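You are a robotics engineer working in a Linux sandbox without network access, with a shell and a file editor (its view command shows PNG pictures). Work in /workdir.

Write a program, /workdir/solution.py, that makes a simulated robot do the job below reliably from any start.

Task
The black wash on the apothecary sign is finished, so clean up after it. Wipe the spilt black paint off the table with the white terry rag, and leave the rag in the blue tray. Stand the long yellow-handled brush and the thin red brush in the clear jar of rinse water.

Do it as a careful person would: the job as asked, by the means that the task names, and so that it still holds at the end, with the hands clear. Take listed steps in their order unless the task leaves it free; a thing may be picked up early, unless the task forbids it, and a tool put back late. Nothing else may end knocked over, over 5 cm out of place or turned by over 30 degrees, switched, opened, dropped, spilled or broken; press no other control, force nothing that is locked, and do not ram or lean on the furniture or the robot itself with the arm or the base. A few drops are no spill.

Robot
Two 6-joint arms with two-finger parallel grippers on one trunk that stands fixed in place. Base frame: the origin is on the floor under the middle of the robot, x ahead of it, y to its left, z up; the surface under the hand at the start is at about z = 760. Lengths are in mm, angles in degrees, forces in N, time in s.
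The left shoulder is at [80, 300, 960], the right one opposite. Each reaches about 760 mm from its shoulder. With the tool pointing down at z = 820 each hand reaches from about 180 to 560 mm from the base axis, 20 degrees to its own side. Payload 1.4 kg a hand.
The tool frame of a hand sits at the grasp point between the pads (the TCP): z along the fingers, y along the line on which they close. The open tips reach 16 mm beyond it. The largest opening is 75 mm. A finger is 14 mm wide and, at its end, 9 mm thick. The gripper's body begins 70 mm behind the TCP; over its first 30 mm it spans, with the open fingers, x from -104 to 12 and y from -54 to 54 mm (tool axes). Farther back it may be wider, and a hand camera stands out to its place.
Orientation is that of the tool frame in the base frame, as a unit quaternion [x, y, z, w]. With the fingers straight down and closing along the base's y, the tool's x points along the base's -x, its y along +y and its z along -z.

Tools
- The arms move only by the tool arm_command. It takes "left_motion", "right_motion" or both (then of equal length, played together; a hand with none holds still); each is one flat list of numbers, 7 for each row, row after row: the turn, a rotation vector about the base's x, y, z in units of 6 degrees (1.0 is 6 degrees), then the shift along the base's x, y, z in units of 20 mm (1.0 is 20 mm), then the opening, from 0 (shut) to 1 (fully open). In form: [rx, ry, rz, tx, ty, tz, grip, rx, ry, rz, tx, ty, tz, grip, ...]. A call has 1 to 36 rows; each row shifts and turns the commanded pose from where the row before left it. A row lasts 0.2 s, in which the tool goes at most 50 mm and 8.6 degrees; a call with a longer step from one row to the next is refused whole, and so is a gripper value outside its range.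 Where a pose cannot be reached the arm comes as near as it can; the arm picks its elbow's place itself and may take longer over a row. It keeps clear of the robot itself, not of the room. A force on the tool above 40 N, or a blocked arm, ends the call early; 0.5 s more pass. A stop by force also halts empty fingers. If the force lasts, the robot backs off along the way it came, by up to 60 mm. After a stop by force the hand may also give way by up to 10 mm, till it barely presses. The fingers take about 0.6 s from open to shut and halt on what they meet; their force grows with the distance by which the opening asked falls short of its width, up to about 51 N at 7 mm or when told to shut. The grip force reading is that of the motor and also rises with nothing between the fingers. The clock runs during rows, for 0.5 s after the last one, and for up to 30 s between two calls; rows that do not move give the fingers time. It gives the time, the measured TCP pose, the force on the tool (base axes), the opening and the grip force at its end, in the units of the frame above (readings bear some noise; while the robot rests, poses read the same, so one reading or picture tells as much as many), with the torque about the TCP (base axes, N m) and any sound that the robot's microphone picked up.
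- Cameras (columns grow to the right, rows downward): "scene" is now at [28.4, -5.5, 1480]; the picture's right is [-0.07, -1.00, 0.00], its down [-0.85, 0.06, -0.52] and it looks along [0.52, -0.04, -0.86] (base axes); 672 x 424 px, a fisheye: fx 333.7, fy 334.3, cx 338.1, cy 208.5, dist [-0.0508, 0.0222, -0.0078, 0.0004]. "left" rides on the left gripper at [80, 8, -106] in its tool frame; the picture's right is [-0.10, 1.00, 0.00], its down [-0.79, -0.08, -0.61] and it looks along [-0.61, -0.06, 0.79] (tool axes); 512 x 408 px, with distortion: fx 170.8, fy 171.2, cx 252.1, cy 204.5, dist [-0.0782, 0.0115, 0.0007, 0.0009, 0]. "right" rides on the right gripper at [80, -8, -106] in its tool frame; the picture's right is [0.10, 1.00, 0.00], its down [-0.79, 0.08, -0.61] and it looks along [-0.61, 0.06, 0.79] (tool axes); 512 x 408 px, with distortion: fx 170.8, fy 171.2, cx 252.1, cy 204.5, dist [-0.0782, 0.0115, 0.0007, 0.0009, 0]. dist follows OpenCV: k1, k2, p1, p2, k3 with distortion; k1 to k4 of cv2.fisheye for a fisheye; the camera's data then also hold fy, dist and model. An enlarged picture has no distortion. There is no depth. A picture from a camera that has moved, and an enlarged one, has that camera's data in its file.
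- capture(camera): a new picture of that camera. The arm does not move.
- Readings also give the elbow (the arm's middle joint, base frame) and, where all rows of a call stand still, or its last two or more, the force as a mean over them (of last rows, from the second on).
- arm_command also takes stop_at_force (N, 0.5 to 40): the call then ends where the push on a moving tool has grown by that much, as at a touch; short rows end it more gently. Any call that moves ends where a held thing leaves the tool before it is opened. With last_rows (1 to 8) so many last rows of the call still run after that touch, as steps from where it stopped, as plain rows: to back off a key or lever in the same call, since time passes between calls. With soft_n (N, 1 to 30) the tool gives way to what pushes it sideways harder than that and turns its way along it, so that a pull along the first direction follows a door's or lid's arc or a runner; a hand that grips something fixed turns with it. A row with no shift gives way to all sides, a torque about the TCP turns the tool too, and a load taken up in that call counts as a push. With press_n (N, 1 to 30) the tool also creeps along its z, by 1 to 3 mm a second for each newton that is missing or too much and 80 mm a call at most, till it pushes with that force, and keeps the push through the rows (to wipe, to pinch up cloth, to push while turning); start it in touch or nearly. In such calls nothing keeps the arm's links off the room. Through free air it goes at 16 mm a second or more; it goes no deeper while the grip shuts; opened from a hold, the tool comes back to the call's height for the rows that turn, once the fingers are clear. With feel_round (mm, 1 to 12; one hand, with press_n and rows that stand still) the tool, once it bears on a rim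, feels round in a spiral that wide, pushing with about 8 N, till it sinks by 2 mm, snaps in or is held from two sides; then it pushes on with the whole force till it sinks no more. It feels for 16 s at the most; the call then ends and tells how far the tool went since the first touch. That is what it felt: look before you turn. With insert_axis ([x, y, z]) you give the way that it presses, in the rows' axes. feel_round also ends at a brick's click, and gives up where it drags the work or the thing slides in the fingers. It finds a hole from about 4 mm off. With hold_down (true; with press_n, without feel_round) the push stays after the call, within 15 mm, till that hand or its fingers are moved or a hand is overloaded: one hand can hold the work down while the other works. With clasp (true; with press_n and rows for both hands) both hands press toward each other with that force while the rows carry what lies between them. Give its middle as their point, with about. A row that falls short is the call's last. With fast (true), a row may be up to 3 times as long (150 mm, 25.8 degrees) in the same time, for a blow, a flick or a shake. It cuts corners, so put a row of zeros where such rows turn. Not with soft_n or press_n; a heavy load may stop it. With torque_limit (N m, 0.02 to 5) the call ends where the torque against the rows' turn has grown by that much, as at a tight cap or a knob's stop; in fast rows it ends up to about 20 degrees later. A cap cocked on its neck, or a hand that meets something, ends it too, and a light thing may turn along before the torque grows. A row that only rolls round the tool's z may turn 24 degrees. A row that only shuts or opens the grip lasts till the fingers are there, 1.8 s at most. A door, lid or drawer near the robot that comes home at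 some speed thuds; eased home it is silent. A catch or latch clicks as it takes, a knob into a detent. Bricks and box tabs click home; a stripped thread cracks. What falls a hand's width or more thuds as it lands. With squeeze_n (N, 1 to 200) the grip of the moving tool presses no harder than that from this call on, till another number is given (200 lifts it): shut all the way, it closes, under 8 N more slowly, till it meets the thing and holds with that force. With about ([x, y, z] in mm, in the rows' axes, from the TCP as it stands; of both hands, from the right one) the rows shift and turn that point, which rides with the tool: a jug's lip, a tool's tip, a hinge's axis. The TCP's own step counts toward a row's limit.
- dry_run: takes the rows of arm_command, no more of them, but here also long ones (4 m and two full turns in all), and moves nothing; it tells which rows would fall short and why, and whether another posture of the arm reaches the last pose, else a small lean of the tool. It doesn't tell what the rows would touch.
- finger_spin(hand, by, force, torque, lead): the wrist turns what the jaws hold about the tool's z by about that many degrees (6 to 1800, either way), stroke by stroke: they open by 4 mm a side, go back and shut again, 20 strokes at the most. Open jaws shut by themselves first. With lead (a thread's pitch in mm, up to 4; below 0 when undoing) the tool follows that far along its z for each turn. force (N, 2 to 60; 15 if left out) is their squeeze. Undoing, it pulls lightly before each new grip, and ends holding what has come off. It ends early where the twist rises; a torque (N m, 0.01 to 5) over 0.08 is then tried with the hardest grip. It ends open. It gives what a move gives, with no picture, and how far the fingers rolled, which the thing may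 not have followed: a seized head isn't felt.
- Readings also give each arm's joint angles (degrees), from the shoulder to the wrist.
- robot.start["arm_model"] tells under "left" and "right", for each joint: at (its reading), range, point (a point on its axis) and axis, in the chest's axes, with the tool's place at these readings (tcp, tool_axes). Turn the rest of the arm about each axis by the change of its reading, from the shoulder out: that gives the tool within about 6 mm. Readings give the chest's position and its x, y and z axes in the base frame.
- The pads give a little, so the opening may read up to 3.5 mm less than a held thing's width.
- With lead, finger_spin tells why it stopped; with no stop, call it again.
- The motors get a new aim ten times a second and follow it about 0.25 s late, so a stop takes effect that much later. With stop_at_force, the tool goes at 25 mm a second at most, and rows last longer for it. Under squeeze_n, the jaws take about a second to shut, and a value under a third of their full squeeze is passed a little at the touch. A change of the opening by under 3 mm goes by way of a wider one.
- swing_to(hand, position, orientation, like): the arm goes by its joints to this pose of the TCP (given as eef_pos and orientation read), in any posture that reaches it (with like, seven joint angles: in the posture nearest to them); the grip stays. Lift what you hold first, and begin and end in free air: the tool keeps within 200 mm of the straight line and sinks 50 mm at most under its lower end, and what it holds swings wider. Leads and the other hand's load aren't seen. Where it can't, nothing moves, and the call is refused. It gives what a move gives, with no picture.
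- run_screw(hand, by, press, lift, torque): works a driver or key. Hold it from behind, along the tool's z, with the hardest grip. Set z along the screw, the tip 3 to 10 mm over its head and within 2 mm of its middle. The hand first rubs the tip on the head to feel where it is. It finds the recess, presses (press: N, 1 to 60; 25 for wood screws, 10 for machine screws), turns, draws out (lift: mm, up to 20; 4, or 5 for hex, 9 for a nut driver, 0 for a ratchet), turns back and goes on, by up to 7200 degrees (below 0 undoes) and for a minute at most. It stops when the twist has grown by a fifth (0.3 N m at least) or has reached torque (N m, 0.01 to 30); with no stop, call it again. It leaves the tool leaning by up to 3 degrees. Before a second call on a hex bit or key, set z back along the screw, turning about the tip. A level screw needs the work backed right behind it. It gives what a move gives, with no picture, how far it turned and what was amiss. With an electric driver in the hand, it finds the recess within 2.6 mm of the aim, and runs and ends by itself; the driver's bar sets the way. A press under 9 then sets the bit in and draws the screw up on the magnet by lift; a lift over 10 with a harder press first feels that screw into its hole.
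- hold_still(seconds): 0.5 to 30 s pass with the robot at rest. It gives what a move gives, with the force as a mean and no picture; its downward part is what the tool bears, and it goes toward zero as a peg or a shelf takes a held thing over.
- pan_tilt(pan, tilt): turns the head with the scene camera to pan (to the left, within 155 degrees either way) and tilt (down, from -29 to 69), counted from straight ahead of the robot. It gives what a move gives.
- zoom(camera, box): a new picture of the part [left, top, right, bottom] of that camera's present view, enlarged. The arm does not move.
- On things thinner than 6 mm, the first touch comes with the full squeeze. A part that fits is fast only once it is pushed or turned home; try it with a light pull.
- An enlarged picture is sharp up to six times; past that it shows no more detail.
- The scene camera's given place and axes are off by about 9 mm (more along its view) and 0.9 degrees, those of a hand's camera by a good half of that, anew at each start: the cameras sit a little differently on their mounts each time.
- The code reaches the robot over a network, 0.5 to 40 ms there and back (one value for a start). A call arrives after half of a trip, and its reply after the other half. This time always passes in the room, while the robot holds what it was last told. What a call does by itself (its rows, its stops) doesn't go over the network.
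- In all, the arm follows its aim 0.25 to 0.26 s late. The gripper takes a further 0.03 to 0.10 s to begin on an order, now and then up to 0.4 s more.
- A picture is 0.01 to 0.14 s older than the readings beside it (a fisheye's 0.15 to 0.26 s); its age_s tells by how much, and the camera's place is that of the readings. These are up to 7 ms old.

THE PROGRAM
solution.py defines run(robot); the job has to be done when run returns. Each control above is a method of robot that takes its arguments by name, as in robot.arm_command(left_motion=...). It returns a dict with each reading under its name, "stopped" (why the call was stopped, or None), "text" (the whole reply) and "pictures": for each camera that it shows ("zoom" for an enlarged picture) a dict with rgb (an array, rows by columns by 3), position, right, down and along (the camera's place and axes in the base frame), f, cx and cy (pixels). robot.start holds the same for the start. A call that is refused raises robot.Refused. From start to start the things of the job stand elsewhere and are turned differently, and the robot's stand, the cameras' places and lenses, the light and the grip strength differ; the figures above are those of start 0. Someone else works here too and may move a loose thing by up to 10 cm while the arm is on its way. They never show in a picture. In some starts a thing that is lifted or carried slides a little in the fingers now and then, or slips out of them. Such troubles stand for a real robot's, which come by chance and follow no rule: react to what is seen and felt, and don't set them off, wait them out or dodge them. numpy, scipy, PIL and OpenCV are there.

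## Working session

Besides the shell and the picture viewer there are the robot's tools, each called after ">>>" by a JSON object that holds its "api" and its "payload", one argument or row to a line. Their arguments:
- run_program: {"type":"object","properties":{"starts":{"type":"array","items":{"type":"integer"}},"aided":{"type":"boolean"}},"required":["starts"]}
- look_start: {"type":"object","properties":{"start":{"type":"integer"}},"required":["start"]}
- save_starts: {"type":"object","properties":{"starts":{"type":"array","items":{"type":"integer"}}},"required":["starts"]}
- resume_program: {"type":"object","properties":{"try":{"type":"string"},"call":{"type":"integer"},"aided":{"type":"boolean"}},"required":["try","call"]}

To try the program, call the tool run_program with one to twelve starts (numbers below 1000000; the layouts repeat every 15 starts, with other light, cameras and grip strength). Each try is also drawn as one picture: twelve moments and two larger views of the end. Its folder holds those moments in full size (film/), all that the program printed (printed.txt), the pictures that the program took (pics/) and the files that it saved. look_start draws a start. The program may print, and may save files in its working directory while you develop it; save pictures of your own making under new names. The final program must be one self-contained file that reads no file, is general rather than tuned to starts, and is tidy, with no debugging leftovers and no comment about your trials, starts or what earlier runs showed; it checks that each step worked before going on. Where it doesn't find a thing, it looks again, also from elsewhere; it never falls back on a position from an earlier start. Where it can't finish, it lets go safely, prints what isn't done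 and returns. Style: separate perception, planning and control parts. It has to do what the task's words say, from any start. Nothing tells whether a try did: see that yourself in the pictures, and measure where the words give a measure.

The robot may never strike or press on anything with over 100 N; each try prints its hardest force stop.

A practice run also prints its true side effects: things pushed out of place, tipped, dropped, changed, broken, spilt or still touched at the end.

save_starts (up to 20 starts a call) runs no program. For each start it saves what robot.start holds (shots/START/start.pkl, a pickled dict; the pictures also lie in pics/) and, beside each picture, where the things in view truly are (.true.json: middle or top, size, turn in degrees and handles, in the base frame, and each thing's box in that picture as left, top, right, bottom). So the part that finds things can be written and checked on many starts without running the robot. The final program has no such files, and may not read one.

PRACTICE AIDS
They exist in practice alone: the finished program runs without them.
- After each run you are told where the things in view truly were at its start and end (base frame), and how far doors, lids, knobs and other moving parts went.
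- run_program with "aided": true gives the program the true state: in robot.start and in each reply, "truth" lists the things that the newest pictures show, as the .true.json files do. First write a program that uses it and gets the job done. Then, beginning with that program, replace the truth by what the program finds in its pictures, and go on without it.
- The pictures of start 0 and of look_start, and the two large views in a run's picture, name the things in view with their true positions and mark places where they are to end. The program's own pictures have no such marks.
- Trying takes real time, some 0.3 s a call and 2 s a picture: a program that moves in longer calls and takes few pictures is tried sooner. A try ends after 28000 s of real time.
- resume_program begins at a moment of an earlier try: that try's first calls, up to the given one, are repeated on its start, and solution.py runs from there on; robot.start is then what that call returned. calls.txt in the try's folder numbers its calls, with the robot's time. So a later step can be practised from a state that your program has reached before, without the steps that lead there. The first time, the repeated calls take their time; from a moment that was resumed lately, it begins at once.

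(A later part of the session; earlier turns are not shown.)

```bash
cd /workdir && show(){ echo "#### $1"; grep -vE 'truth terry|plan_route|has_moved -> False|zoom|capture|look_into_jar|locate_jar|jar_guesses|find_rag|find_tray' runs/$1/log.txt | awk -v a="$2" -v n="$3" 'index($0,a)&&!f{f=1} f&&c++<n' | cut -c1-215; }; show 020_start45 "== stand_brush" 42; show 020_start36 "== stand_brush" 36
```

```text
#### 020_start45
== stand_brush right
== hold_over_jar right
    plan_stand yellow brush Stick(tip [210.3  -0.   53.5] dir [97.8  0.  20.8] az 0 scale 1.02 match 1.00) -> Move(right cost 0.34 p [ 389.3 -244.6  980.6] q [ -9.8 -21.7 149.2 -12.4  44.7 -12.3])
     truth flat paint brush {'centre': [395.0, -237.0, 1131.0], 'yaw': 143.0, 'tilt': 90, 'foot_top_z': [966.0, 1296.0]}
  #100 t=162 right travel at [ 398.6 -245.1 1152.4] tipz 1147.5 lag [ 1.7  0.7 -3.2] [ 0.   0.5 -0. ] w 7.7 F [1.2, -0.4, 3.5]
== look_at_hold right
     truth flat paint brush {'centre': [394.0, -237.0, 1131.0], 'yaw': 143.0, 'tilt': 90, 'foot_top_z': [966.0, 1296.0]}
    find_carried_brush yellow brush Stick(tip [210.3  -0.   53.5] dir [97.8  0.  20.8] az 0 scale 1.02 match 1.00) -> Stick(tip [172.1  -0.2  72.9] dir [96.   0.4 27.9] az 0 scale 1.0 match 0.98)
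    plan_stand yellow brush Stick(tip [172.1  -0.2  72.9] dir [96.   0.4 27.9] az 0 scale 1.0 match 0.98) -> Move(right cost 0.47 p [ 373.8 -251.1  951.1] q [-11.  -21.4 152.   -9.2  44.7 -17.4])
     truth flat paint brush {'centre': [380.0, -244.0, 1104.0], 'yaw': 178.0, 'tilt': 86, 'foot_top_z': [939.0, 1269.0]}
  #103 t=164 right glide at [ 384.4 -250.8 1126. ] tipz 1120.1 lag [ 3.   1.5 -0.1] [0.  0.  0.2] w 7.7 F [0.7, 2.6, -2.1]
     truth flat paint brush {'centre': [374.0, -244.0, 1032.0], 'yaw': 178.0, 'tilt': 86, 'foot_top_z': [867.0, 1197.0]}
  #104 t=166 right glide at [ 378.5 -250.9 1054.1] tipz 1048.1 lag [ 0.1  1.  -2. ] [-0.   0.5  0. ] w 7.7 F [1.9, -1.9, 1.6]
== look_at_hold right
    find_carried_brush yellow brush Stick(tip [172.1  -0.2  72.9] dir [96.   0.4 27.9] az 0 scale 1.0 match 0.98) -> Stick(tip [172.7  -0.2  72.9] dir [96.   0.4 28.1] az 0 scale 1.0 match 0.99)
     truth flat paint brush {'centre': [371.0, -244.0, 966.0], 'yaw': -180.0, 'tilt': 86, 'foot_top_z': [801.0, 1131.0]}
  #107 t=169 right glide at [ 375.3 -249.3  988.1] tipz 982.2 lag [-0.   2.1  2. ] [-0.1 -0.   0.2] w 7.7 F [0.3, -2.0, 2.6]
     truth flat paint brush {'centre': [370.0, -244.0, 959.0], 'yaw': 180.0, 'tilt': 86, 'foot_top_z': [794.0, 1124.0]}
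     truth flat paint brush {'centre': [370.0, -245.0, 950.0], 'yaw': 180.0, 'tilt': 86, 'foot_top_z': [785.0, 1115.0]}
     truth flat paint brush {'centre': [370.0, -245.0, 942.0], 'yaw': 179.0, 'tilt': 86, 'foot_top_z': [777.0, 1107.0]}
     truth flat paint brush {'centre': [370.0, -245.0, 936.0], 'yaw': 179.0, 'tilt': 86, 'foot_top_z': [771.0, 1101.0]}
     truth flat paint brush {'centre': [370.0, -245.0, 930.0], 'yaw': 179.0, 'tilt': 86, 'foot_top_z': [764.0, 1095.0]}
  #112 t=172 right lower at [ 373.7 -251.6  951.6] tipz 945.8 lag [0.1 0.2 0.5] [-0.1 -0.3 -0.1] w 7.7 F [-0.2, 0.5, 1.2]
     truth flat paint brush {'centre': [392.0, -216.0, 905.0], 'yaw': -146.0, 'tilt': 58, 'foot_top_z': [762.0, 1048.0]}
  #113 t=174 right let_go at [ 371.8 -250.6  948.3] tipz 942.3 lag [-1.8  1.2 -2.8] [-0.2  0.4  0.3] w 33.5 F [-0.2, 0.0, -0.3]
  #114 t=176 right glide at [ 326.6 -288.2  989.3] tipz 983.3 lag [ 0.4  1.  -5.7] [0.1 0.7 0.1] w 33.5 F [0.7, 2.0, -1.7]
== survey
  #115 t=180 right travel at [  88.9 -604.7  946.3] tipz 930.5 lag [ 2.2  0.6 -2.2] [-0.1 -0.4  0.6] w 33.5 F [0.9, 6.8, -2.6]
    fit_jar -> [ 374. -235.  760.]
    find_standing_brush yellow brush -> Stick(tip [ 332. -259.  765.] dir [-50.  -29.8 -81.4] az -149 scale 1.0 match 0.98)
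    find_lying_brush yellow brush -> Stick(tip [ 789.1 -266.7  767. ] dir [99.8 -5.5  0. ] az -3 scale 1.04 match 0.87)
    find_lying_brush red brush -> Stick(tip [420.9 176.  763. ] dir [ 23.2 -97.3   0. ] az -77 scale 1.02 match 0.99)
== put_in_jar red brush
    plan_brush red brush Stick(tip [420.9 176.  763. ] dir [ 23.2 -97.3   0. ] az -77 scale 1.02 match 0.99) -> [Move(left cost 0.08 p [386.8 319.2 775.8] q [ 16.1  29.6 120.9  30.  -10.  -87.3]), None]
== take_brush red brush Move(left cost 0.08 p [386.8 319.2 775.8] q [ 16.1  29.6 120.9  30.  -10.  -87.3])
  #120 t=190 left travel at [384.4 330.9 831.6] tipz 815.8 lag [-0.2  2.4  1.7] [ 0.3 -0.5  0.1] w 33.7 F [3.6, 1.6, 1.0]
    find_handle red brush Stick(tip [420.9 176.  763. ] dir [ 23.2 -97.3   0. ] az -77 scale 1.02 match 0.99) -> [[379.7 317.7 763. ], [ 0.2 -1.   0. ]]
  #123 t=192 left glide at [379.9 320.3 798. ] tipz 782.2 lag [0.2 2.6 2.2] [ 0.3 -0.4  0.3] w 33.7 F [-0.6, 1.1, 1.6]
  #127 t=195 left lower at [378.4 318.3 777.8] tipz 762.1 lag [-3.4  2.9 10. ] [ 0.  -0.3  0.3] w 33.7 F [-3.2, 0.8, 8.9]
     truth detail brush {'centre': [397.0, 252.0, 763.0], 'yaw': -78.0, 'tilt': 19, 'foot_top_z': [759.0, 767.0]}
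  #129 t=198 left grip at [383.1 318.9 778.3] tipz 762.6 lag [1.3 3.5 4.5] [ 0.1 -0.8  0.5] w 3.4 F [0.3, 1.9, 3.5]
     truth detail brush {'centre': [386.0, 257.0, 828.0], 'yaw': -78.0, 'tilt': 18, 'foot_top_z': [824.0, 833.0]}
#### 020_start36
== stand_brush right
== hold_over_jar right
    plan_stand yellow brush Stick(tip [210.3   0.   53.5] dir [97.8  0.  20.8] az 0 scale 1.04 match 0.97) -> Move(right cost 0.32 p [ 466.7 -211.3  980.6] q [ -4.6   1.8 129.3 -12.7  50.8 -16.9])
     truth flat paint brush {'centre': [474.0, -207.0, 1115.0], 'yaw': 172.0, 'tilt': 88, 'foot_top_z': [953.0, 1277.0]}
  #94 t=152 right travel at [ 476.9 -213.7 1151.7] tipz 1146.7 lag [ 2.5 -2.8 -3.9] [-0.1  1.  -1. ] w 7.7 F [3.6, -1.0, 2.0]
== look_at_hold right
    find_carried_brush yellow brush Stick(tip [210.3   0.   53.5] dir [97.8  0.  20.8] az 0 scale 1.04 match 0.97) -> Stick(tip [178.9  12.7  53.1] dir [97.5  5.3 21.5] az 3 scale 1.0 match 0.99)
    plan_stand yellow brush Stick(tip [178.9  12.7  53.1] dir [97.5  5.3 21.5] az 3 scale 1.0 match 0.99) -> Move(right cost 0.46 p [ 461.7 -216.9  950.7] q [ -5.3   4.2 134.1 -18.6  51.3 -21.1])
     truth flat paint brush {'centre': [468.0, -209.0, 1084.0], 'yaw': -178.0, 'tilt': 86, 'foot_top_z': [921.0, 1247.0]}
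  #97 t=154 right glide at [ 470.8 -216.1 1121.5] tipz 1116.4 lag [ 1.4  0.4 -4.2] [ 0.   1.1 -0. ] w 7.7 F [5.6, -1.2, 3.3]
     truth flat paint brush {'centre': [464.0, -209.0, 1016.0], 'yaw': -178.0, 'tilt': 86, 'foot_top_z': [852.0, 1179.0]}
  #98 t=156 right glide at [ 466.5 -216.6 1052.8] tipz 1047.7 lag [ 0.1  0.1 -2.9] [-0.1  0.7 -0.1] w 7.7 F [3.5, -0.9, 1.2]
== look_at_hold right
    find_carried_brush yellow brush Stick(tip [178.9  12.7  53.1] dir [97.5  5.3 21.5] az 3 scale 1.0 match 0.99) -> Stick(tip [176.3  23.9  53. ] dir [97.4  9.4 20.5] az 5 scale 1.0 match 1.00)
     truth flat paint brush {'centre': [462.0, -209.0, 951.0], 'yaw': -178.0, 'tilt': 86, 'foot_top_z': [787.0, 1114.0]}
  #101 t=158 right glide at [ 463.9 -216.6  987.4] tipz 982.5 lag [0.6 0.2 1.7] [-0.1 -0.  -0.1] w 7.7 F [-1.3, 0.0, 1.7]
     truth flat paint brush {'centre': [460.0, -209.0, 943.0], 'yaw': -178.0, 'tilt': 86, 'foot_top_z': [780.0, 1107.0]}
     truth flat paint brush {'centre': [460.0, -209.0, 937.0], 'yaw': -178.0, 'tilt': 86, 'foot_top_z': [773.0, 1100.0]}
     truth flat paint brush {'centre': [460.0, -209.0, 930.0], 'yaw': -178.0, 'tilt': 86, 'foot_top_z': [766.0, 1093.0]}
     truth flat paint brush {'centre': [461.0, -209.0, 927.0], 'yaw': -177.0, 'tilt': 86, 'foot_top_z': [764.0, 1091.0]}
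     truth flat paint brush {'centre': [461.0, -207.0, 927.0], 'yaw': -175.0, 'tilt': 85, 'foot_top_z': [763.0, 1091.0]}
  #106 t=162 right lower at [ 463.  -215.2  962.8] tipz 958.2 lag [ 2.2  1.6 12.1] [ 0.2 -1.9  0.7] w 7.8 F [-0.8, 0.3, 5.2]
     truth flat paint brush {'centre': [477.0, -200.0, 907.0], 'yaw': -169.0, 'tilt': 72, 'foot_top_z': [763.0, 1051.0]}
  #107 t=164 right let_go at [ 463.  -216.9  955.6] tipz 950.9 lag [ 2.2 -0.1  4.9] [ 0.1 -0.9  0.4] w 33.6 F [1.0, -0.1, 1.4]
  #108 t=166 right glide at [ 419.4 -263.7  983. ] tipz 977.9 lag [-1.8  0.5 -7.7] [-0.   1.  -0.1] w 33.6 F [0.9, 1.4, -2.8]
== survey
  #109 t=170 right travel at [  87.7 -603.9  946.5] tipz 930.7 lag [ 1.   1.4 -2. ] [-0.1 -0.3  0.8] w 33.6 F [-0.5, 4.3, -1.3]
    fit_jar -> [ 451. -206.  760.]
    find_standing_brush yellow brush -> Stick(tip [ 409. -200.  765.] dir [-54.9  -1.7 -83.6] az -178 scale 1.0 match 0.99)
    find_lying_brush yellow brush -> None
    find_lying_brush red brush -> Stick(tip [381.5 345.9 763. ] dir [64.2 76.7  0. ] az 50 scale 1.04 match 0.98)
== put_in_jar red brush
    plan_brush red brush Stick(tip [381.5 345.9 763. ] dir [64.2 76.7  0. ] az 50 scale 1.04 match 0.98) -> [Move(left cost 0.40 p [288.9 234.3 776. ] q [-26.8  13.4 143.   26.    0.6 103.1]), None]
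== take_brush red brush Move(left cost 0.40 p [288.9 234.3 776. ] q [-26.8  13.4 143.   26.    0.6 103.1])
     truth detail brush {'centre': [362.0, 257.0, 763.0], 'yaw': 51.0, 'tilt': 0, 'foot_top_z': [760.0, 766.0]}
  #114 t=187 left travel at [293.  233.3 833.8] tipz 817.8 lag [2.3 0.5 2.9] [ 0.1 -0.4  0.5] w 34.0 F [0.2, 0.5, 1.5]
```

```bash
cd /workdir && for s in 45 36 29; do echo "### $s"; grep -nE 'truth water jar' runs/020_start$s/log.txt | cut -c1-140; n=$(grep -nE 'truth water jar' runs/020_start$s/log.txt | sed -n 2p | cut -d: -f1); sed -n "$((n-14)),$((n+14))p" runs/020_start$s/log.txt | grep -vE 'plan_route|has_moved -> False|zoom|capture' | cut -c1-215; done
```

```text
### 45
3:     truth water jar {'centre': [353.0, -240.0, 825.0], 'yaw': -42.0, 'tilt': 0, 'foot_top_z': [760.0, 890.0]}
296:     truth water jar {'centre': [353.0, -241.0, 825.0], 'yaw': -42.0, 'tilt': 0, 'foot_top_z': [760.0, 890.0]}
299:     truth water jar {'centre': [354.0, -241.0, 825.0], 'yaw': -42.0, 'tilt': 0, 'foot_top_z': [760.0, 890.0]}
303:     truth water jar {'centre': [356.0, -240.0, 826.0], 'yaw': -42.0, 'tilt': 2, 'foot_top_z': [759.0, 893.0]}
307:     truth water jar {'centre': [367.0, -238.0, 825.0], 'yaw': -27.0, 'tilt': 0, 'foot_top_z': [760.0, 890.0]}
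  #134 t=209 left glide at [ 373.1 -278.8 1098.2] tipz 1092.8 lag [-1.5  3.   5.6] [-0.4 -0.3  0. ] w 3.4 F [-6.4, 11.0, -5.8]
     truth detail brush {'centre': [380.0, -263.0, 924.0], 'yaw': 115.0, 'tilt': 76, 'foot_top_z': [837.0, 1012.0]}
  #135 t=211 left glide at [ 370.4 -276.1 1014.9] tipz 1009.1 lag [-2.5  0.5 -9.7] [1.2 0.6 0.1] w 3.4 F [6.1, -9.7, 1.7]
== look_at_hold left
    find_carried_brush red brush Stick(tip [158.2  18.5  10.5] dir [99.4  2.9 10.6] az 2 scale 1.0 match 0.95) -> None
     truth detail brush {'centre': [379.0, -260.0, 872.0], 'yaw': 114.0, 'tilt': 77, 'foot_top_z': [784.0, 960.0]}
  #138 t=213 left glide at [ 369.2 -271.7  961.2] tipz 955.7 lag [-2.  -0.4  4.6] [0.  0.  0.2] w 3.4 F [-0.2, -1.1, 1.9]
     truth detail brush {'centre': [379.0, -260.0, 869.0], 'yaw': 114.0, 'tilt': 78, 'foot_top_z': [781.0, 957.0]}
     truth detail brush {'centre': [378.0, -259.0, 862.0], 'yaw': 114.0, 'tilt': 78, 'foot_top_z': [774.0, 950.0]}
     truth detail brush {'centre': [379.0, -258.0, 856.0], 'yaw': 115.0, 'tilt': 78, 'foot_top_z': [768.0, 944.0]}
     truth flat paint brush {'centre': [391.0, -214.0, 905.0], 'yaw': -145.0, 'tilt': 58, 'foot_top_z': [762.0, 1048.0]}
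     truth water jar {'centre': [353.0, -241.0, 825.0], 'yaw': -42.0, 'tilt': 0, 'foot_top_z': [760.0, 890.0]}
     truth detail brush {'centre': [379.0, -259.0, 852.0], 'yaw': 115.0, 'tilt': 78, 'foot_top_z': [763.0, 940.0]}
     truth flat paint brush {'centre': [392.0, -215.0, 905.0], 'yaw': -145.0, 'tilt': 58, 'foot_top_z': [762.0, 1048.0]}
     truth water jar {'centre': [354.0, -241.0, 825.0], 'yaw': -42.0, 'tilt': 0, 'foot_top_z': [760.0, 890.0]}
     truth detail brush {'centre': [380.0, -260.0, 852.0], 'yaw': 115.0, 'tilt': 78, 'foot_top_z': [763.0, 940.0]}
  #143 t=217 left lower at [ 370.4 -270.4  940. ] tipz 934.8 lag [-3.7 -3.4 18.4] [-1.7 -0.4 -0.2] w 3.4 F [-1.0, 0.5, 4.2]
     truth flat paint brush {'centre': [396.0, -213.0, 904.0], 'yaw': -146.0, 'tilt': 56, 'foot_top_z': [764.0, 1044.0]}
     truth water jar {'centre': [356.0, -240.0, 826.0], 'yaw': -42.0, 'tilt': 2, 'foot_top_z': [759.0, 893.0]}
     truth detail brush {'centre': [380.0, -260.0, 852.0], 'yaw': 113.0, 'tilt': 78, 'foot_top_z': [764.0, 941.0]}
  #144 t=218 left let_go at [ 370.7 -270.5  937.2] tipz 932.0 lag [-3.4 -3.5 15.6] [-1.7 -0.4 -0.2] w 22.3 F [-0.7, 0.9, 2.4]
     truth flat paint brush {'centre': [396.0, -202.0, 905.0], 'yaw': -129.0, 'tilt': 58, 'foot_top_z': [762.0, 1048.0]}
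     truth water jar {'centre': [367.0, -238.0, 825.0], 'yaw': -27.0, 'tilt': 0, 'foot_top_z': [760.0, 890.0]}
     truth detail brush {'centre': [376.0, -263.0, 849.0], 'yaw': 76.0, 'tilt': 72, 'foot_top_z': [763.0, 935.0]}
  #145 t=220 left glide at [ 353.5 -212.8  961.2] tipz 955.5 lag [-1.8 -3.6 -3.5] [-0.2  0.6  0.5] w 22.4 F [2.9, -6.1, -1.0]
== survey
### 36
3:     truth water jar {'centre': [430.0, -210.0, 825.0], 'yaw': -90.0, 'tilt': 0, 'foot_top_z': [760.0, 890.0]}
287:     truth water jar {'centre': [431.0, -210.0, 825.0], 'yaw': -90.0, 'tilt': 1, 'foot_top_z': [760.0, 891.0]}
291:     truth water jar {'centre': [435.0, -210.0, 828.0], 'yaw': -90.0, 'tilt': 4, 'foot_top_z': [759.0, 897.0]}
295:     truth water jar {'centre': [434.0, -204.0, 825.0], 'yaw': -97.0, 'tilt': 0, 'foot_top_z': [760.0, 890.0]}
  #129 t=206 left glide at [ 457.7 -217.7 1017.6] tipz 1017.0 lag [ 1.6 -0.4  1.4] [ 0.3 -0.2  0.2] w 3.4 F [2.7, -2.6, 0.1]
== look_at_hold left
    find_carried_brush red brush Stick(tip [138.8   3.4  -8.3] dir [99.8 -1.4 -6.6] az -1 scale 1.0 match 0.97) -> Stick(tip [137.4   1.7  -9.7] dir [99.7 -2.6 -6.7] az -2 scale 1.0 match 0.97)
     truth detail brush {'centre': [454.0, -222.0, 898.0], 'yaw': 139.0, 'tilt': 86, 'foot_top_z': [808.0, 988.0]}
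  #132 t=208 left glide at [ 454.9 -216.   965.2] tipz 964.7 lag [ 0.7 -1.1 11. ] [-0.1 -0.8  0.2] w 3.4 F [0.9, -0.2, 2.6]
     truth detail brush {'centre': [453.0, -221.0, 889.0], 'yaw': 139.0, 'tilt': 86, 'foot_top_z': [799.0, 979.0]}
     truth detail brush {'centre': [451.0, -222.0, 883.0], 'yaw': 143.0, 'tilt': 87, 'foot_top_z': [794.0, 973.0]}
     truth detail brush {'centre': [451.0, -221.0, 876.0], 'yaw': 144.0, 'tilt': 87, 'foot_top_z': [786.0, 966.0]}
     truth detail brush {'centre': [450.0, -221.0, 869.0], 'yaw': 144.0, 'tilt': 87, 'foot_top_z': [779.0, 959.0]}
     truth detail brush {'centre': [449.0, -220.0, 863.0], 'yaw': 143.0, 'tilt': 86, 'foot_top_z': [773.0, 953.0]}
     truth flat paint brush {'centre': [479.0, -200.0, 907.0], 'yaw': -170.0, 'tilt': 73, 'foot_top_z': [764.0, 1050.0]}
     truth water jar {'centre': [431.0, -210.0, 825.0], 'yaw': -90.0, 'tilt': 1, 'foot_top_z': [760.0, 891.0]}
     truth detail brush {'centre': [450.0, -222.0, 861.0], 'yaw': 143.0, 'tilt': 87, 'foot_top_z': [771.0, 951.0]}
  #138 t=212 left lower at [ 452.4 -214.5  927.8] tipz 927.4 lag [ 0.2 -2.7 15.6] [-1.  -1.2 -0.4] w 3.1 F [1.4, -0.7, 2.3]
     truth flat paint brush {'centre': [488.0, -201.0, 906.0], 'yaw': -171.0, 'tilt': 73, 'foot_top_z': [769.0, 1044.0]}
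     truth water jar {'centre': [435.0, -210.0, 828.0], 'yaw': -90.0, 'tilt': 4, 'foot_top_z': [759.0, 897.0]}
     truth detail brush {'centre': [463.0, -230.0, 853.0], 'yaw': 144.0, 'tilt': 82, 'foot_top_z': [765.0, 941.0]}
  #139 t=214 left let_go at [ 452.8 -214.2  927.4] tipz 927.0 lag [ 0.6 -2.4 15.2] [-0.9 -1.1 -0.2] w 22.1 F [-0.5, -1.0, 2.5]
     truth flat paint brush {'centre': [479.0, -191.0, 907.0], 'yaw': -162.0, 'tilt': 115, 'foot_top_z': [762.0, 1052.0]}
     truth water jar {'centre': [434.0, -204.0, 825.0], 'yaw': -97.0, 'tilt': 0, 'foot_top_z': [760.0, 890.0]}
     truth detail brush {'centre': [429.0, -215.0, 841.0], 'yaw': 19.0, 'tilt': 73, 'foot_top_z': [763.0, 920.0]}
  #140 t=216 left glide at [ 458.4 -149.7  927.1] tipz 926.3 lag [-0.9 -2.5 -7.7] [0.8 1.2 0.4] w 22.1 F [3.5, -3.7, -1.8]
== survey
  #141 t=223 left travel at [ 89.2 606.6 948.1] tipz 932.3 lag [ 2.5  1.3 -0.4] [-0.   0.  -0.1] w 22.1 F [0.7, 3.2, 0.9]
### 29
3:     truth water jar {'centre': [480.0, -260.0, 825.0], 'yaw': -90.0, 'tilt': 0, 'foot_top_z': [760.0, 890.0]}
291:     truth water jar {'centre': [484.0, -260.0, 827.0], 'yaw': -90.0, 'tilt': 3, 'foot_top_z': [759.0, 895.0]}
295:     truth water jar {'centre': [482.0, -258.0, 825.0], 'yaw': -93.0, 'tilt': 0, 'foot_top_z': [760.0, 890.0]}
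== look_at_hold left
    find_carried_brush red brush Stick(tip [130.1   7.3 -18.3] dir [ 98.3   0.4 -18.5] az 0 scale 1.0 match 0.98) -> Stick(tip [126.7  10.2 -15.5] dir [ 98.5   1.5 -17.3] az 1 scale 1.0 match 0.98)
     truth flat paint brush {'centre': [528.0, -254.0, 907.0], 'yaw': -171.0, 'tilt': 77, 'foot_top_z': [763.0, 1051.0]}
     truth detail brush {'centre': [520.0, -271.0, 896.0], 'yaw': -178.0, 'tilt': 86, 'foot_top_z': [807.0, 986.0]}
  #129 t=202 left glide at [ 506.1 -256.7  956.8] tipz 959.8 lag [2.4 3.7 9.8] [-0.2 -0.6 -0.2] w 3.6 F [-4.1, 3.4, 2.8]
     truth flat paint brush {'centre': [527.0, -254.0, 907.0], 'yaw': -171.0, 'tilt': 77, 'foot_top_z': [763.0, 1051.0]}
     truth detail brush {'centre': [516.0, -274.0, 892.0], 'yaw': -179.0, 'tilt': 86, 'foot_top_z': [803.0, 981.0]}
  #130 t=203 left glide at [ 503.  -260.4  953.3] tipz 956.3 lag [1.7 3.7 6.3] [-0.3 -0.5 -0.2] w 3.6 F [1.1, -1.0, -0.1]
     truth detail brush {'centre': [516.0, -274.0, 892.0], 'yaw': -177.0, 'tilt': 86, 'foot_top_z': [802.0, 981.0]}
  #131 t=203 left lower at [ 502.6 -260.2  952.2] tipz 955.2 lag [ 1.8  4.  12.2] [-0.5 -0.6 -0.1] w 3.6 F [-0.1, 0.7, 2.7]
     truth flat paint brush {'centre': [535.0, -253.0, 906.0], 'yaw': -171.0, 'tilt': 75, 'foot_top_z': [768.0, 1045.0]}
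     truth water jar {'centre': [484.0, -260.0, 827.0], 'yaw': -90.0, 'tilt': 3, 'foot_top_z': [759.0, 895.0]}
     truth detail brush {'centre': [517.0, -275.0, 854.0], 'yaw': 179.0, 'tilt': 85, 'foot_top_z': [765.0, 943.0]}
  #132 t=205 left let_go at [ 502.5 -260.1  952.1] tipz 955.1 lag [ 1.7  4.1 12.1] [-0.6 -0.6 -0.2] w 21.6 F [-5.5, 4.7, 3.2]
     truth flat paint brush {'centre': [523.0, -240.0, 905.0], 'yaw': -158.0, 'tilt': 122, 'foot_top_z': [762.0, 1048.0]}
     truth water jar {'centre': [482.0, -258.0, 825.0], 'yaw': -93.0, 'tilt': 0, 'foot_top_z': [760.0, 890.0]}
     truth detail brush {'centre': [503.0, -258.0, 853.0], 'yaw': -94.0, 'tilt': 99, 'foot_top_z': [764.0, 942.0]}
  #133 t=207 left glide at [ 493.  -200.4  936.7] tipz 939.3 lag [  0.8   0.4 -11.8] [0.9 0.8 0.1] w 21.4 F [5.7, -3.8, -2.0]
== survey
  #136 t=217 left glide at [ 85.2 605.8 948.4] tipz 932.5 lag [-1.5  0.5 -0.1] [-0.2  0.   0.3] w 21.4 F [0.9, 4.6, 0.7]
  #136 t=217 left travel at [ 85.2 605.8 948.4] tipz 932.5 lag [-1.5  0.5 -0.1] [-0.2  0.   0.3] w 21.4 F [0.9, 4.6, 0.7]
== locate_jar [., .]
```

```bash
cd /workdir && ls && wc -l parts/* && cat build.sh && cat parts/p0_head.py parts/p1_geometry.py
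```

```text
brief.sh
build.sh
dbg
dev.py
ed.py
exp
kin.py
mont.py
parts
parts_v1
parts_v2
pics
runs
shots
solution.py
start0
t1.py
t10.py
t11.py
t12.py
t13.py
t14.py
t15.py
t16.py
t17.py
t18.py
t19.py
t2.py
t20.py
t21.py
t22.py
t23.py
t24.py
t25.py
t26.py
t27.py
t28.py
t29.py
t3.py
t4.py
t5.py
t6.py
t7.py
t8.py
t9.py
tab.py
view
   17 parts/p0_head.py
  162 parts/p1_geometry.py
  161 parts/p2a_pictures.py
  296 parts/p2b_finders.py
  120 parts/p2c_checks.py
  379 parts/p3_planning.py
  216 parts/p4_control.py
  363 parts/p5_job.py
 1714 total
#!/bin/bash
cd /workdir
if [ "$1" = final ]; then cat parts/p*.py > solution.py; else cat parts/p*.py $1 dbg/log.py > solution.py; fi
python -c "import ast;ast.parse(open('solution.py').read())" && wc -l solution.py
"""Clean up after the black wash: wipe the spill with the rag, leave the rag in the tray,
and stand both brushes, bristles down, in the jar of rinse water.

The parts are geometry, perception, planning, control and the job that ties them together.
Lengths are in mm and angles in degrees, in the robot's base frame.
"""
from collections import Counter, namedtuple
from dataclasses import dataclass
from functools import partial
from itertools import product

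import cv2
import numpy as np
from scipy import ndimage
from scipy.optimize import least_squares
from scipy.spatial.transform import Rotation

# ======================================================================================
# Geometry: the things of the job, the arms' kinematics and the robot's shape
# ======================================================================================

TABLE_Z = 760.0
UP = np.array([0.0, 0.0, 1.0])

JAR_RADIUS, JAR_RIM_RADIUS, JAR_HEIGHT, JAR_FLOOR = 53.0, 47.0, 130.0, 5.0
TRAY_HALF, TRAY_HEIGHT = np.array([90.0, 60.0]), 25.0

HANDS = ("left", "right")
SIDE = {"left": 1.0, "right": -1.0}
UPPER_ARM, FOREARM, FOREARM_BEND = 264.0, 252.24, 13.76
SHOULDER_OFFSET, WRIST_LINK, TOOL_LENGTH, TOOL_OFFSET = 20.0, 74.0, 166.3, 44.0
FINGER_TIP, FULL_OPENING = 16.0, 75.0
# Base, shoulder, elbow, wrist pitch, wrist yaw and roll; clear of the stretched and the folded-over poses.
JOINT_LOW = np.array([-140.0, -60.0, 20.0, -86.0, -80.0, -116.0])
JOINT_HIGH = np.array([140.0, 110.0, 168.0, 86.0, 80.0, 116.0])

Pose = namedtuple("Pose", "p R")


def unit(v):
    v = np.asarray(v, float)
    return v / np.maximum(np.linalg.norm(v, axis=-1, keepdims=True), 1e-12)


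def dot(a, b):
    return np.sum(a * b, axis=-1)


def heading(degrees):
    """The level unit vector at that azimuth."""
    a = np.radians(degrees)
    return np.stack([np.cos(a), np.sin(a), np.zeros_like(a)], -1)


def azimuth(v):
    return np.degrees(np.arctan2(v[..., 1], v[..., 0]))


def turn(axis, degrees):
    """Rotation matrices about the axes by the angles."""
    return Rotation.from_rotvec(unit(axis) * np.radians(degrees)[..., None]).as_matrix()


def rotation_vector(R):
    return np.degrees(Rotation.from_matrix(R).as_rotvec())


def apply(R, v):
    return np.einsum("...ij,...j->...i", R, v)


def on_table(xy, height=0.0):
    return np.array([xy[0], xy[1], TABLE_Z + height])


def shifted(pose, shift):
    return Pose(pose.p + shift, pose.R)


def combinations(*choices):
    """One array for each list of choices, which together run through all their combinations."""
    return [np.array(column, float) for column in zip(*product(*choices))]


def segment_distance(points, a, b):
    along = np.clip(dot(points - a, b - a) / max(dot(b - a, b - a), 1e-9), 0, 1)
    return np.linalg.norm(points - a - along[..., None] * (b - a), axis=-1)


def arm_base(hand):
    return np.array([60.0, 300.0 * SIDE[hand], 960.0])


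def arm_chain(hand, q):
    """The tool's pose, the joints' places from shoulder to wrist, and the wrist's yaw axis."""
    q = np.asarray(q, float)
    out, across = heading(q[..., 0]), heading(q[..., 0] + 90)

    def in_plane(degrees):
        a = np.radians(degrees)[..., None]
        return out * np.sin(a) + UP * np.cos(a)

    shoulder = arm_base(hand) + SHOULDER_OFFSET * out
    elbow = shoulder + UPPER_ARM * in_plane(q[..., 1])
    pitch = elbow + FOREARM * in_plane(q[..., 1] + q[..., 2] - FOREARM_BEND)
    link = in_plane(q[..., 1:4].sum(-1))
    wrist = pitch + WRIST_LINK * link
    yaw, roll = np.radians(q[..., 4:5]), np.radians(q[..., 5:6])
    z = link * np.cos(yaw) + across * np.sin(yaw)
    y0 = across * np.cos(yaw) - link * np.sin(yaw)
    x0 = np.cross(y0, z)
    x = x0 * np.cos(roll) + y0 * np.sin(roll)
    pose = Pose(wrist + TOOL_LENGTH * z + TOOL_OFFSET * x, np.stack([x, np.cross(z, x), z], -1))
    return pose, (shoulder, elbow, pitch, wrist), x0


def forward(hand, q):
    return arm_chain(hand, q)[0]


def inverse(hand, pose, stretch=False):
    """Joint angles for the poses; NaN where out of reach, unless the arm is to stretch toward them."""
    x, z = pose.R[..., 0], pose.R[..., 2]
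    wrist = pose.p - TOOL_LENGTH * z - TOOL_OFFSET * x - arm_base(hand)
    base = azimuth(wrist)
    out, across = heading(base), heading(base + 90)
    yaw = np.arcsin(np.clip(dot(z, across), -1, 1))
    total = np.arctan2(dot(z, out), z[..., 2] + 0 * base) % (2 * np.pi)
    link = out * np.sin(total)[..., None] + UP * np.cos(total)[..., None]
    y0 = across * np.cos(yaw)[..., None] - link * np.sin(yaw)[..., None]
    roll = np.arctan2(dot(x, y0), dot(x, np.cross(y0, z)))
    a = dot(wrist, out) - SHOULDER_OFFSET - WRIST_LINK * np.sin(total)
    b = wrist[..., 2] - WRIST_LINK * np.cos(total)
    c = (a * a + b * b - UPPER_ARM ** 2 - FOREARM ** 2) / (2 * UPPER_ARM * FOREARM)
    bend = np.arccos(np.clip(c, -1, 1))
    if not stretch:
        bend = np.where(np.abs(c) <= 1, bend, np.nan)
    shoulder = np.arctan2(a, b) - np.arctan2(FOREARM * np.sin(bend), UPPER_ARM + FOREARM * np.cos(bend))
    elbow = bend + np.radians(FOREARM_BEND)
    return np.degrees(np.stack([np.radians(base), shoulder, elbow, total - shoulder - elbow, yaw, roll], -1))


def joint_margin(q):
    """Degrees left to the nearest joint limit; far below zero where out of reach."""
    return np.nan_to_num(np.minimum(q - JOINT_LOW, JOINT_HIGH - q), nan=-99.0).min(-1)


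FINGER_BALLS = 11


def hand_balls(hand, opening):
    """Balls (x, y, z, radius) in the tool frame that cover the hand; the fingers and their gap come first."""
    half = opening / 2
    finger = [(0, half + 3, 9, 7), (-7, half + 4, -6, 13), (-13, half + 5, -27, 20), (-42, half + 5, -40, 22)]
    gap = [(0, y, 9, 7) for y in (-half / 2, 0, half / 2)]
    body = [(x, y, -72, 25) for x in (-10, -48, -84) for y in (-32, 32)]
    camera = [(80, 8 * SIDE[hand], -113, 20), (48, 8 * SIDE[hand], -118, 11), (22, 8 * SIDE[hand], -118, 11)]
    motor = [(-44, 0, -115, 33), (-44, 0, -166, 42)]
    fingers = [(x, side * y, z, r) for x, y, z, r in finger for side in (1, -1)]
    return np.array(fingers + gap + body + camera + motor, float)


def place_balls(pose, balls):
    return pose.p[..., None, :] + np.einsum("...ij,kj->...ki", pose.R, balls[:, :3]), balls[:, 3]


def arm_balls(hand, q, opening, load=None):
    """Centres and radii of balls that cover the hand, the arm and, last, the load (tool-frame balls)."""
    pose, (shoulder, elbow, pitch, wrist), yaw_axis = arm_chain(hand, q)
    links = [(wrist - 62 * yaw_axis, 42.0), (0.5 * (wrist + pitch) - 40 * yaw_axis, 40.0)]
    links += [(pitch + t * (elbow - pitch), 46.0 + 14 * t) for t in np.linspace(0, 1, 7)]
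    links += [(elbow + t * (shoulder - elbow), 52.0) for t in np.linspace(0.2, 1, 5)]
    parts = [place_balls(pose, hand_balls(hand, opening)),
             (np.stack([centre for centre, _ in links], -2), np.array([radius for _, radius in links]))]
    if load is not None:
        parts.append(place_balls(pose, load))
    return np.concatenate([c for c, _ in parts], -2), np.concatenate([r for _, r in parts])
```

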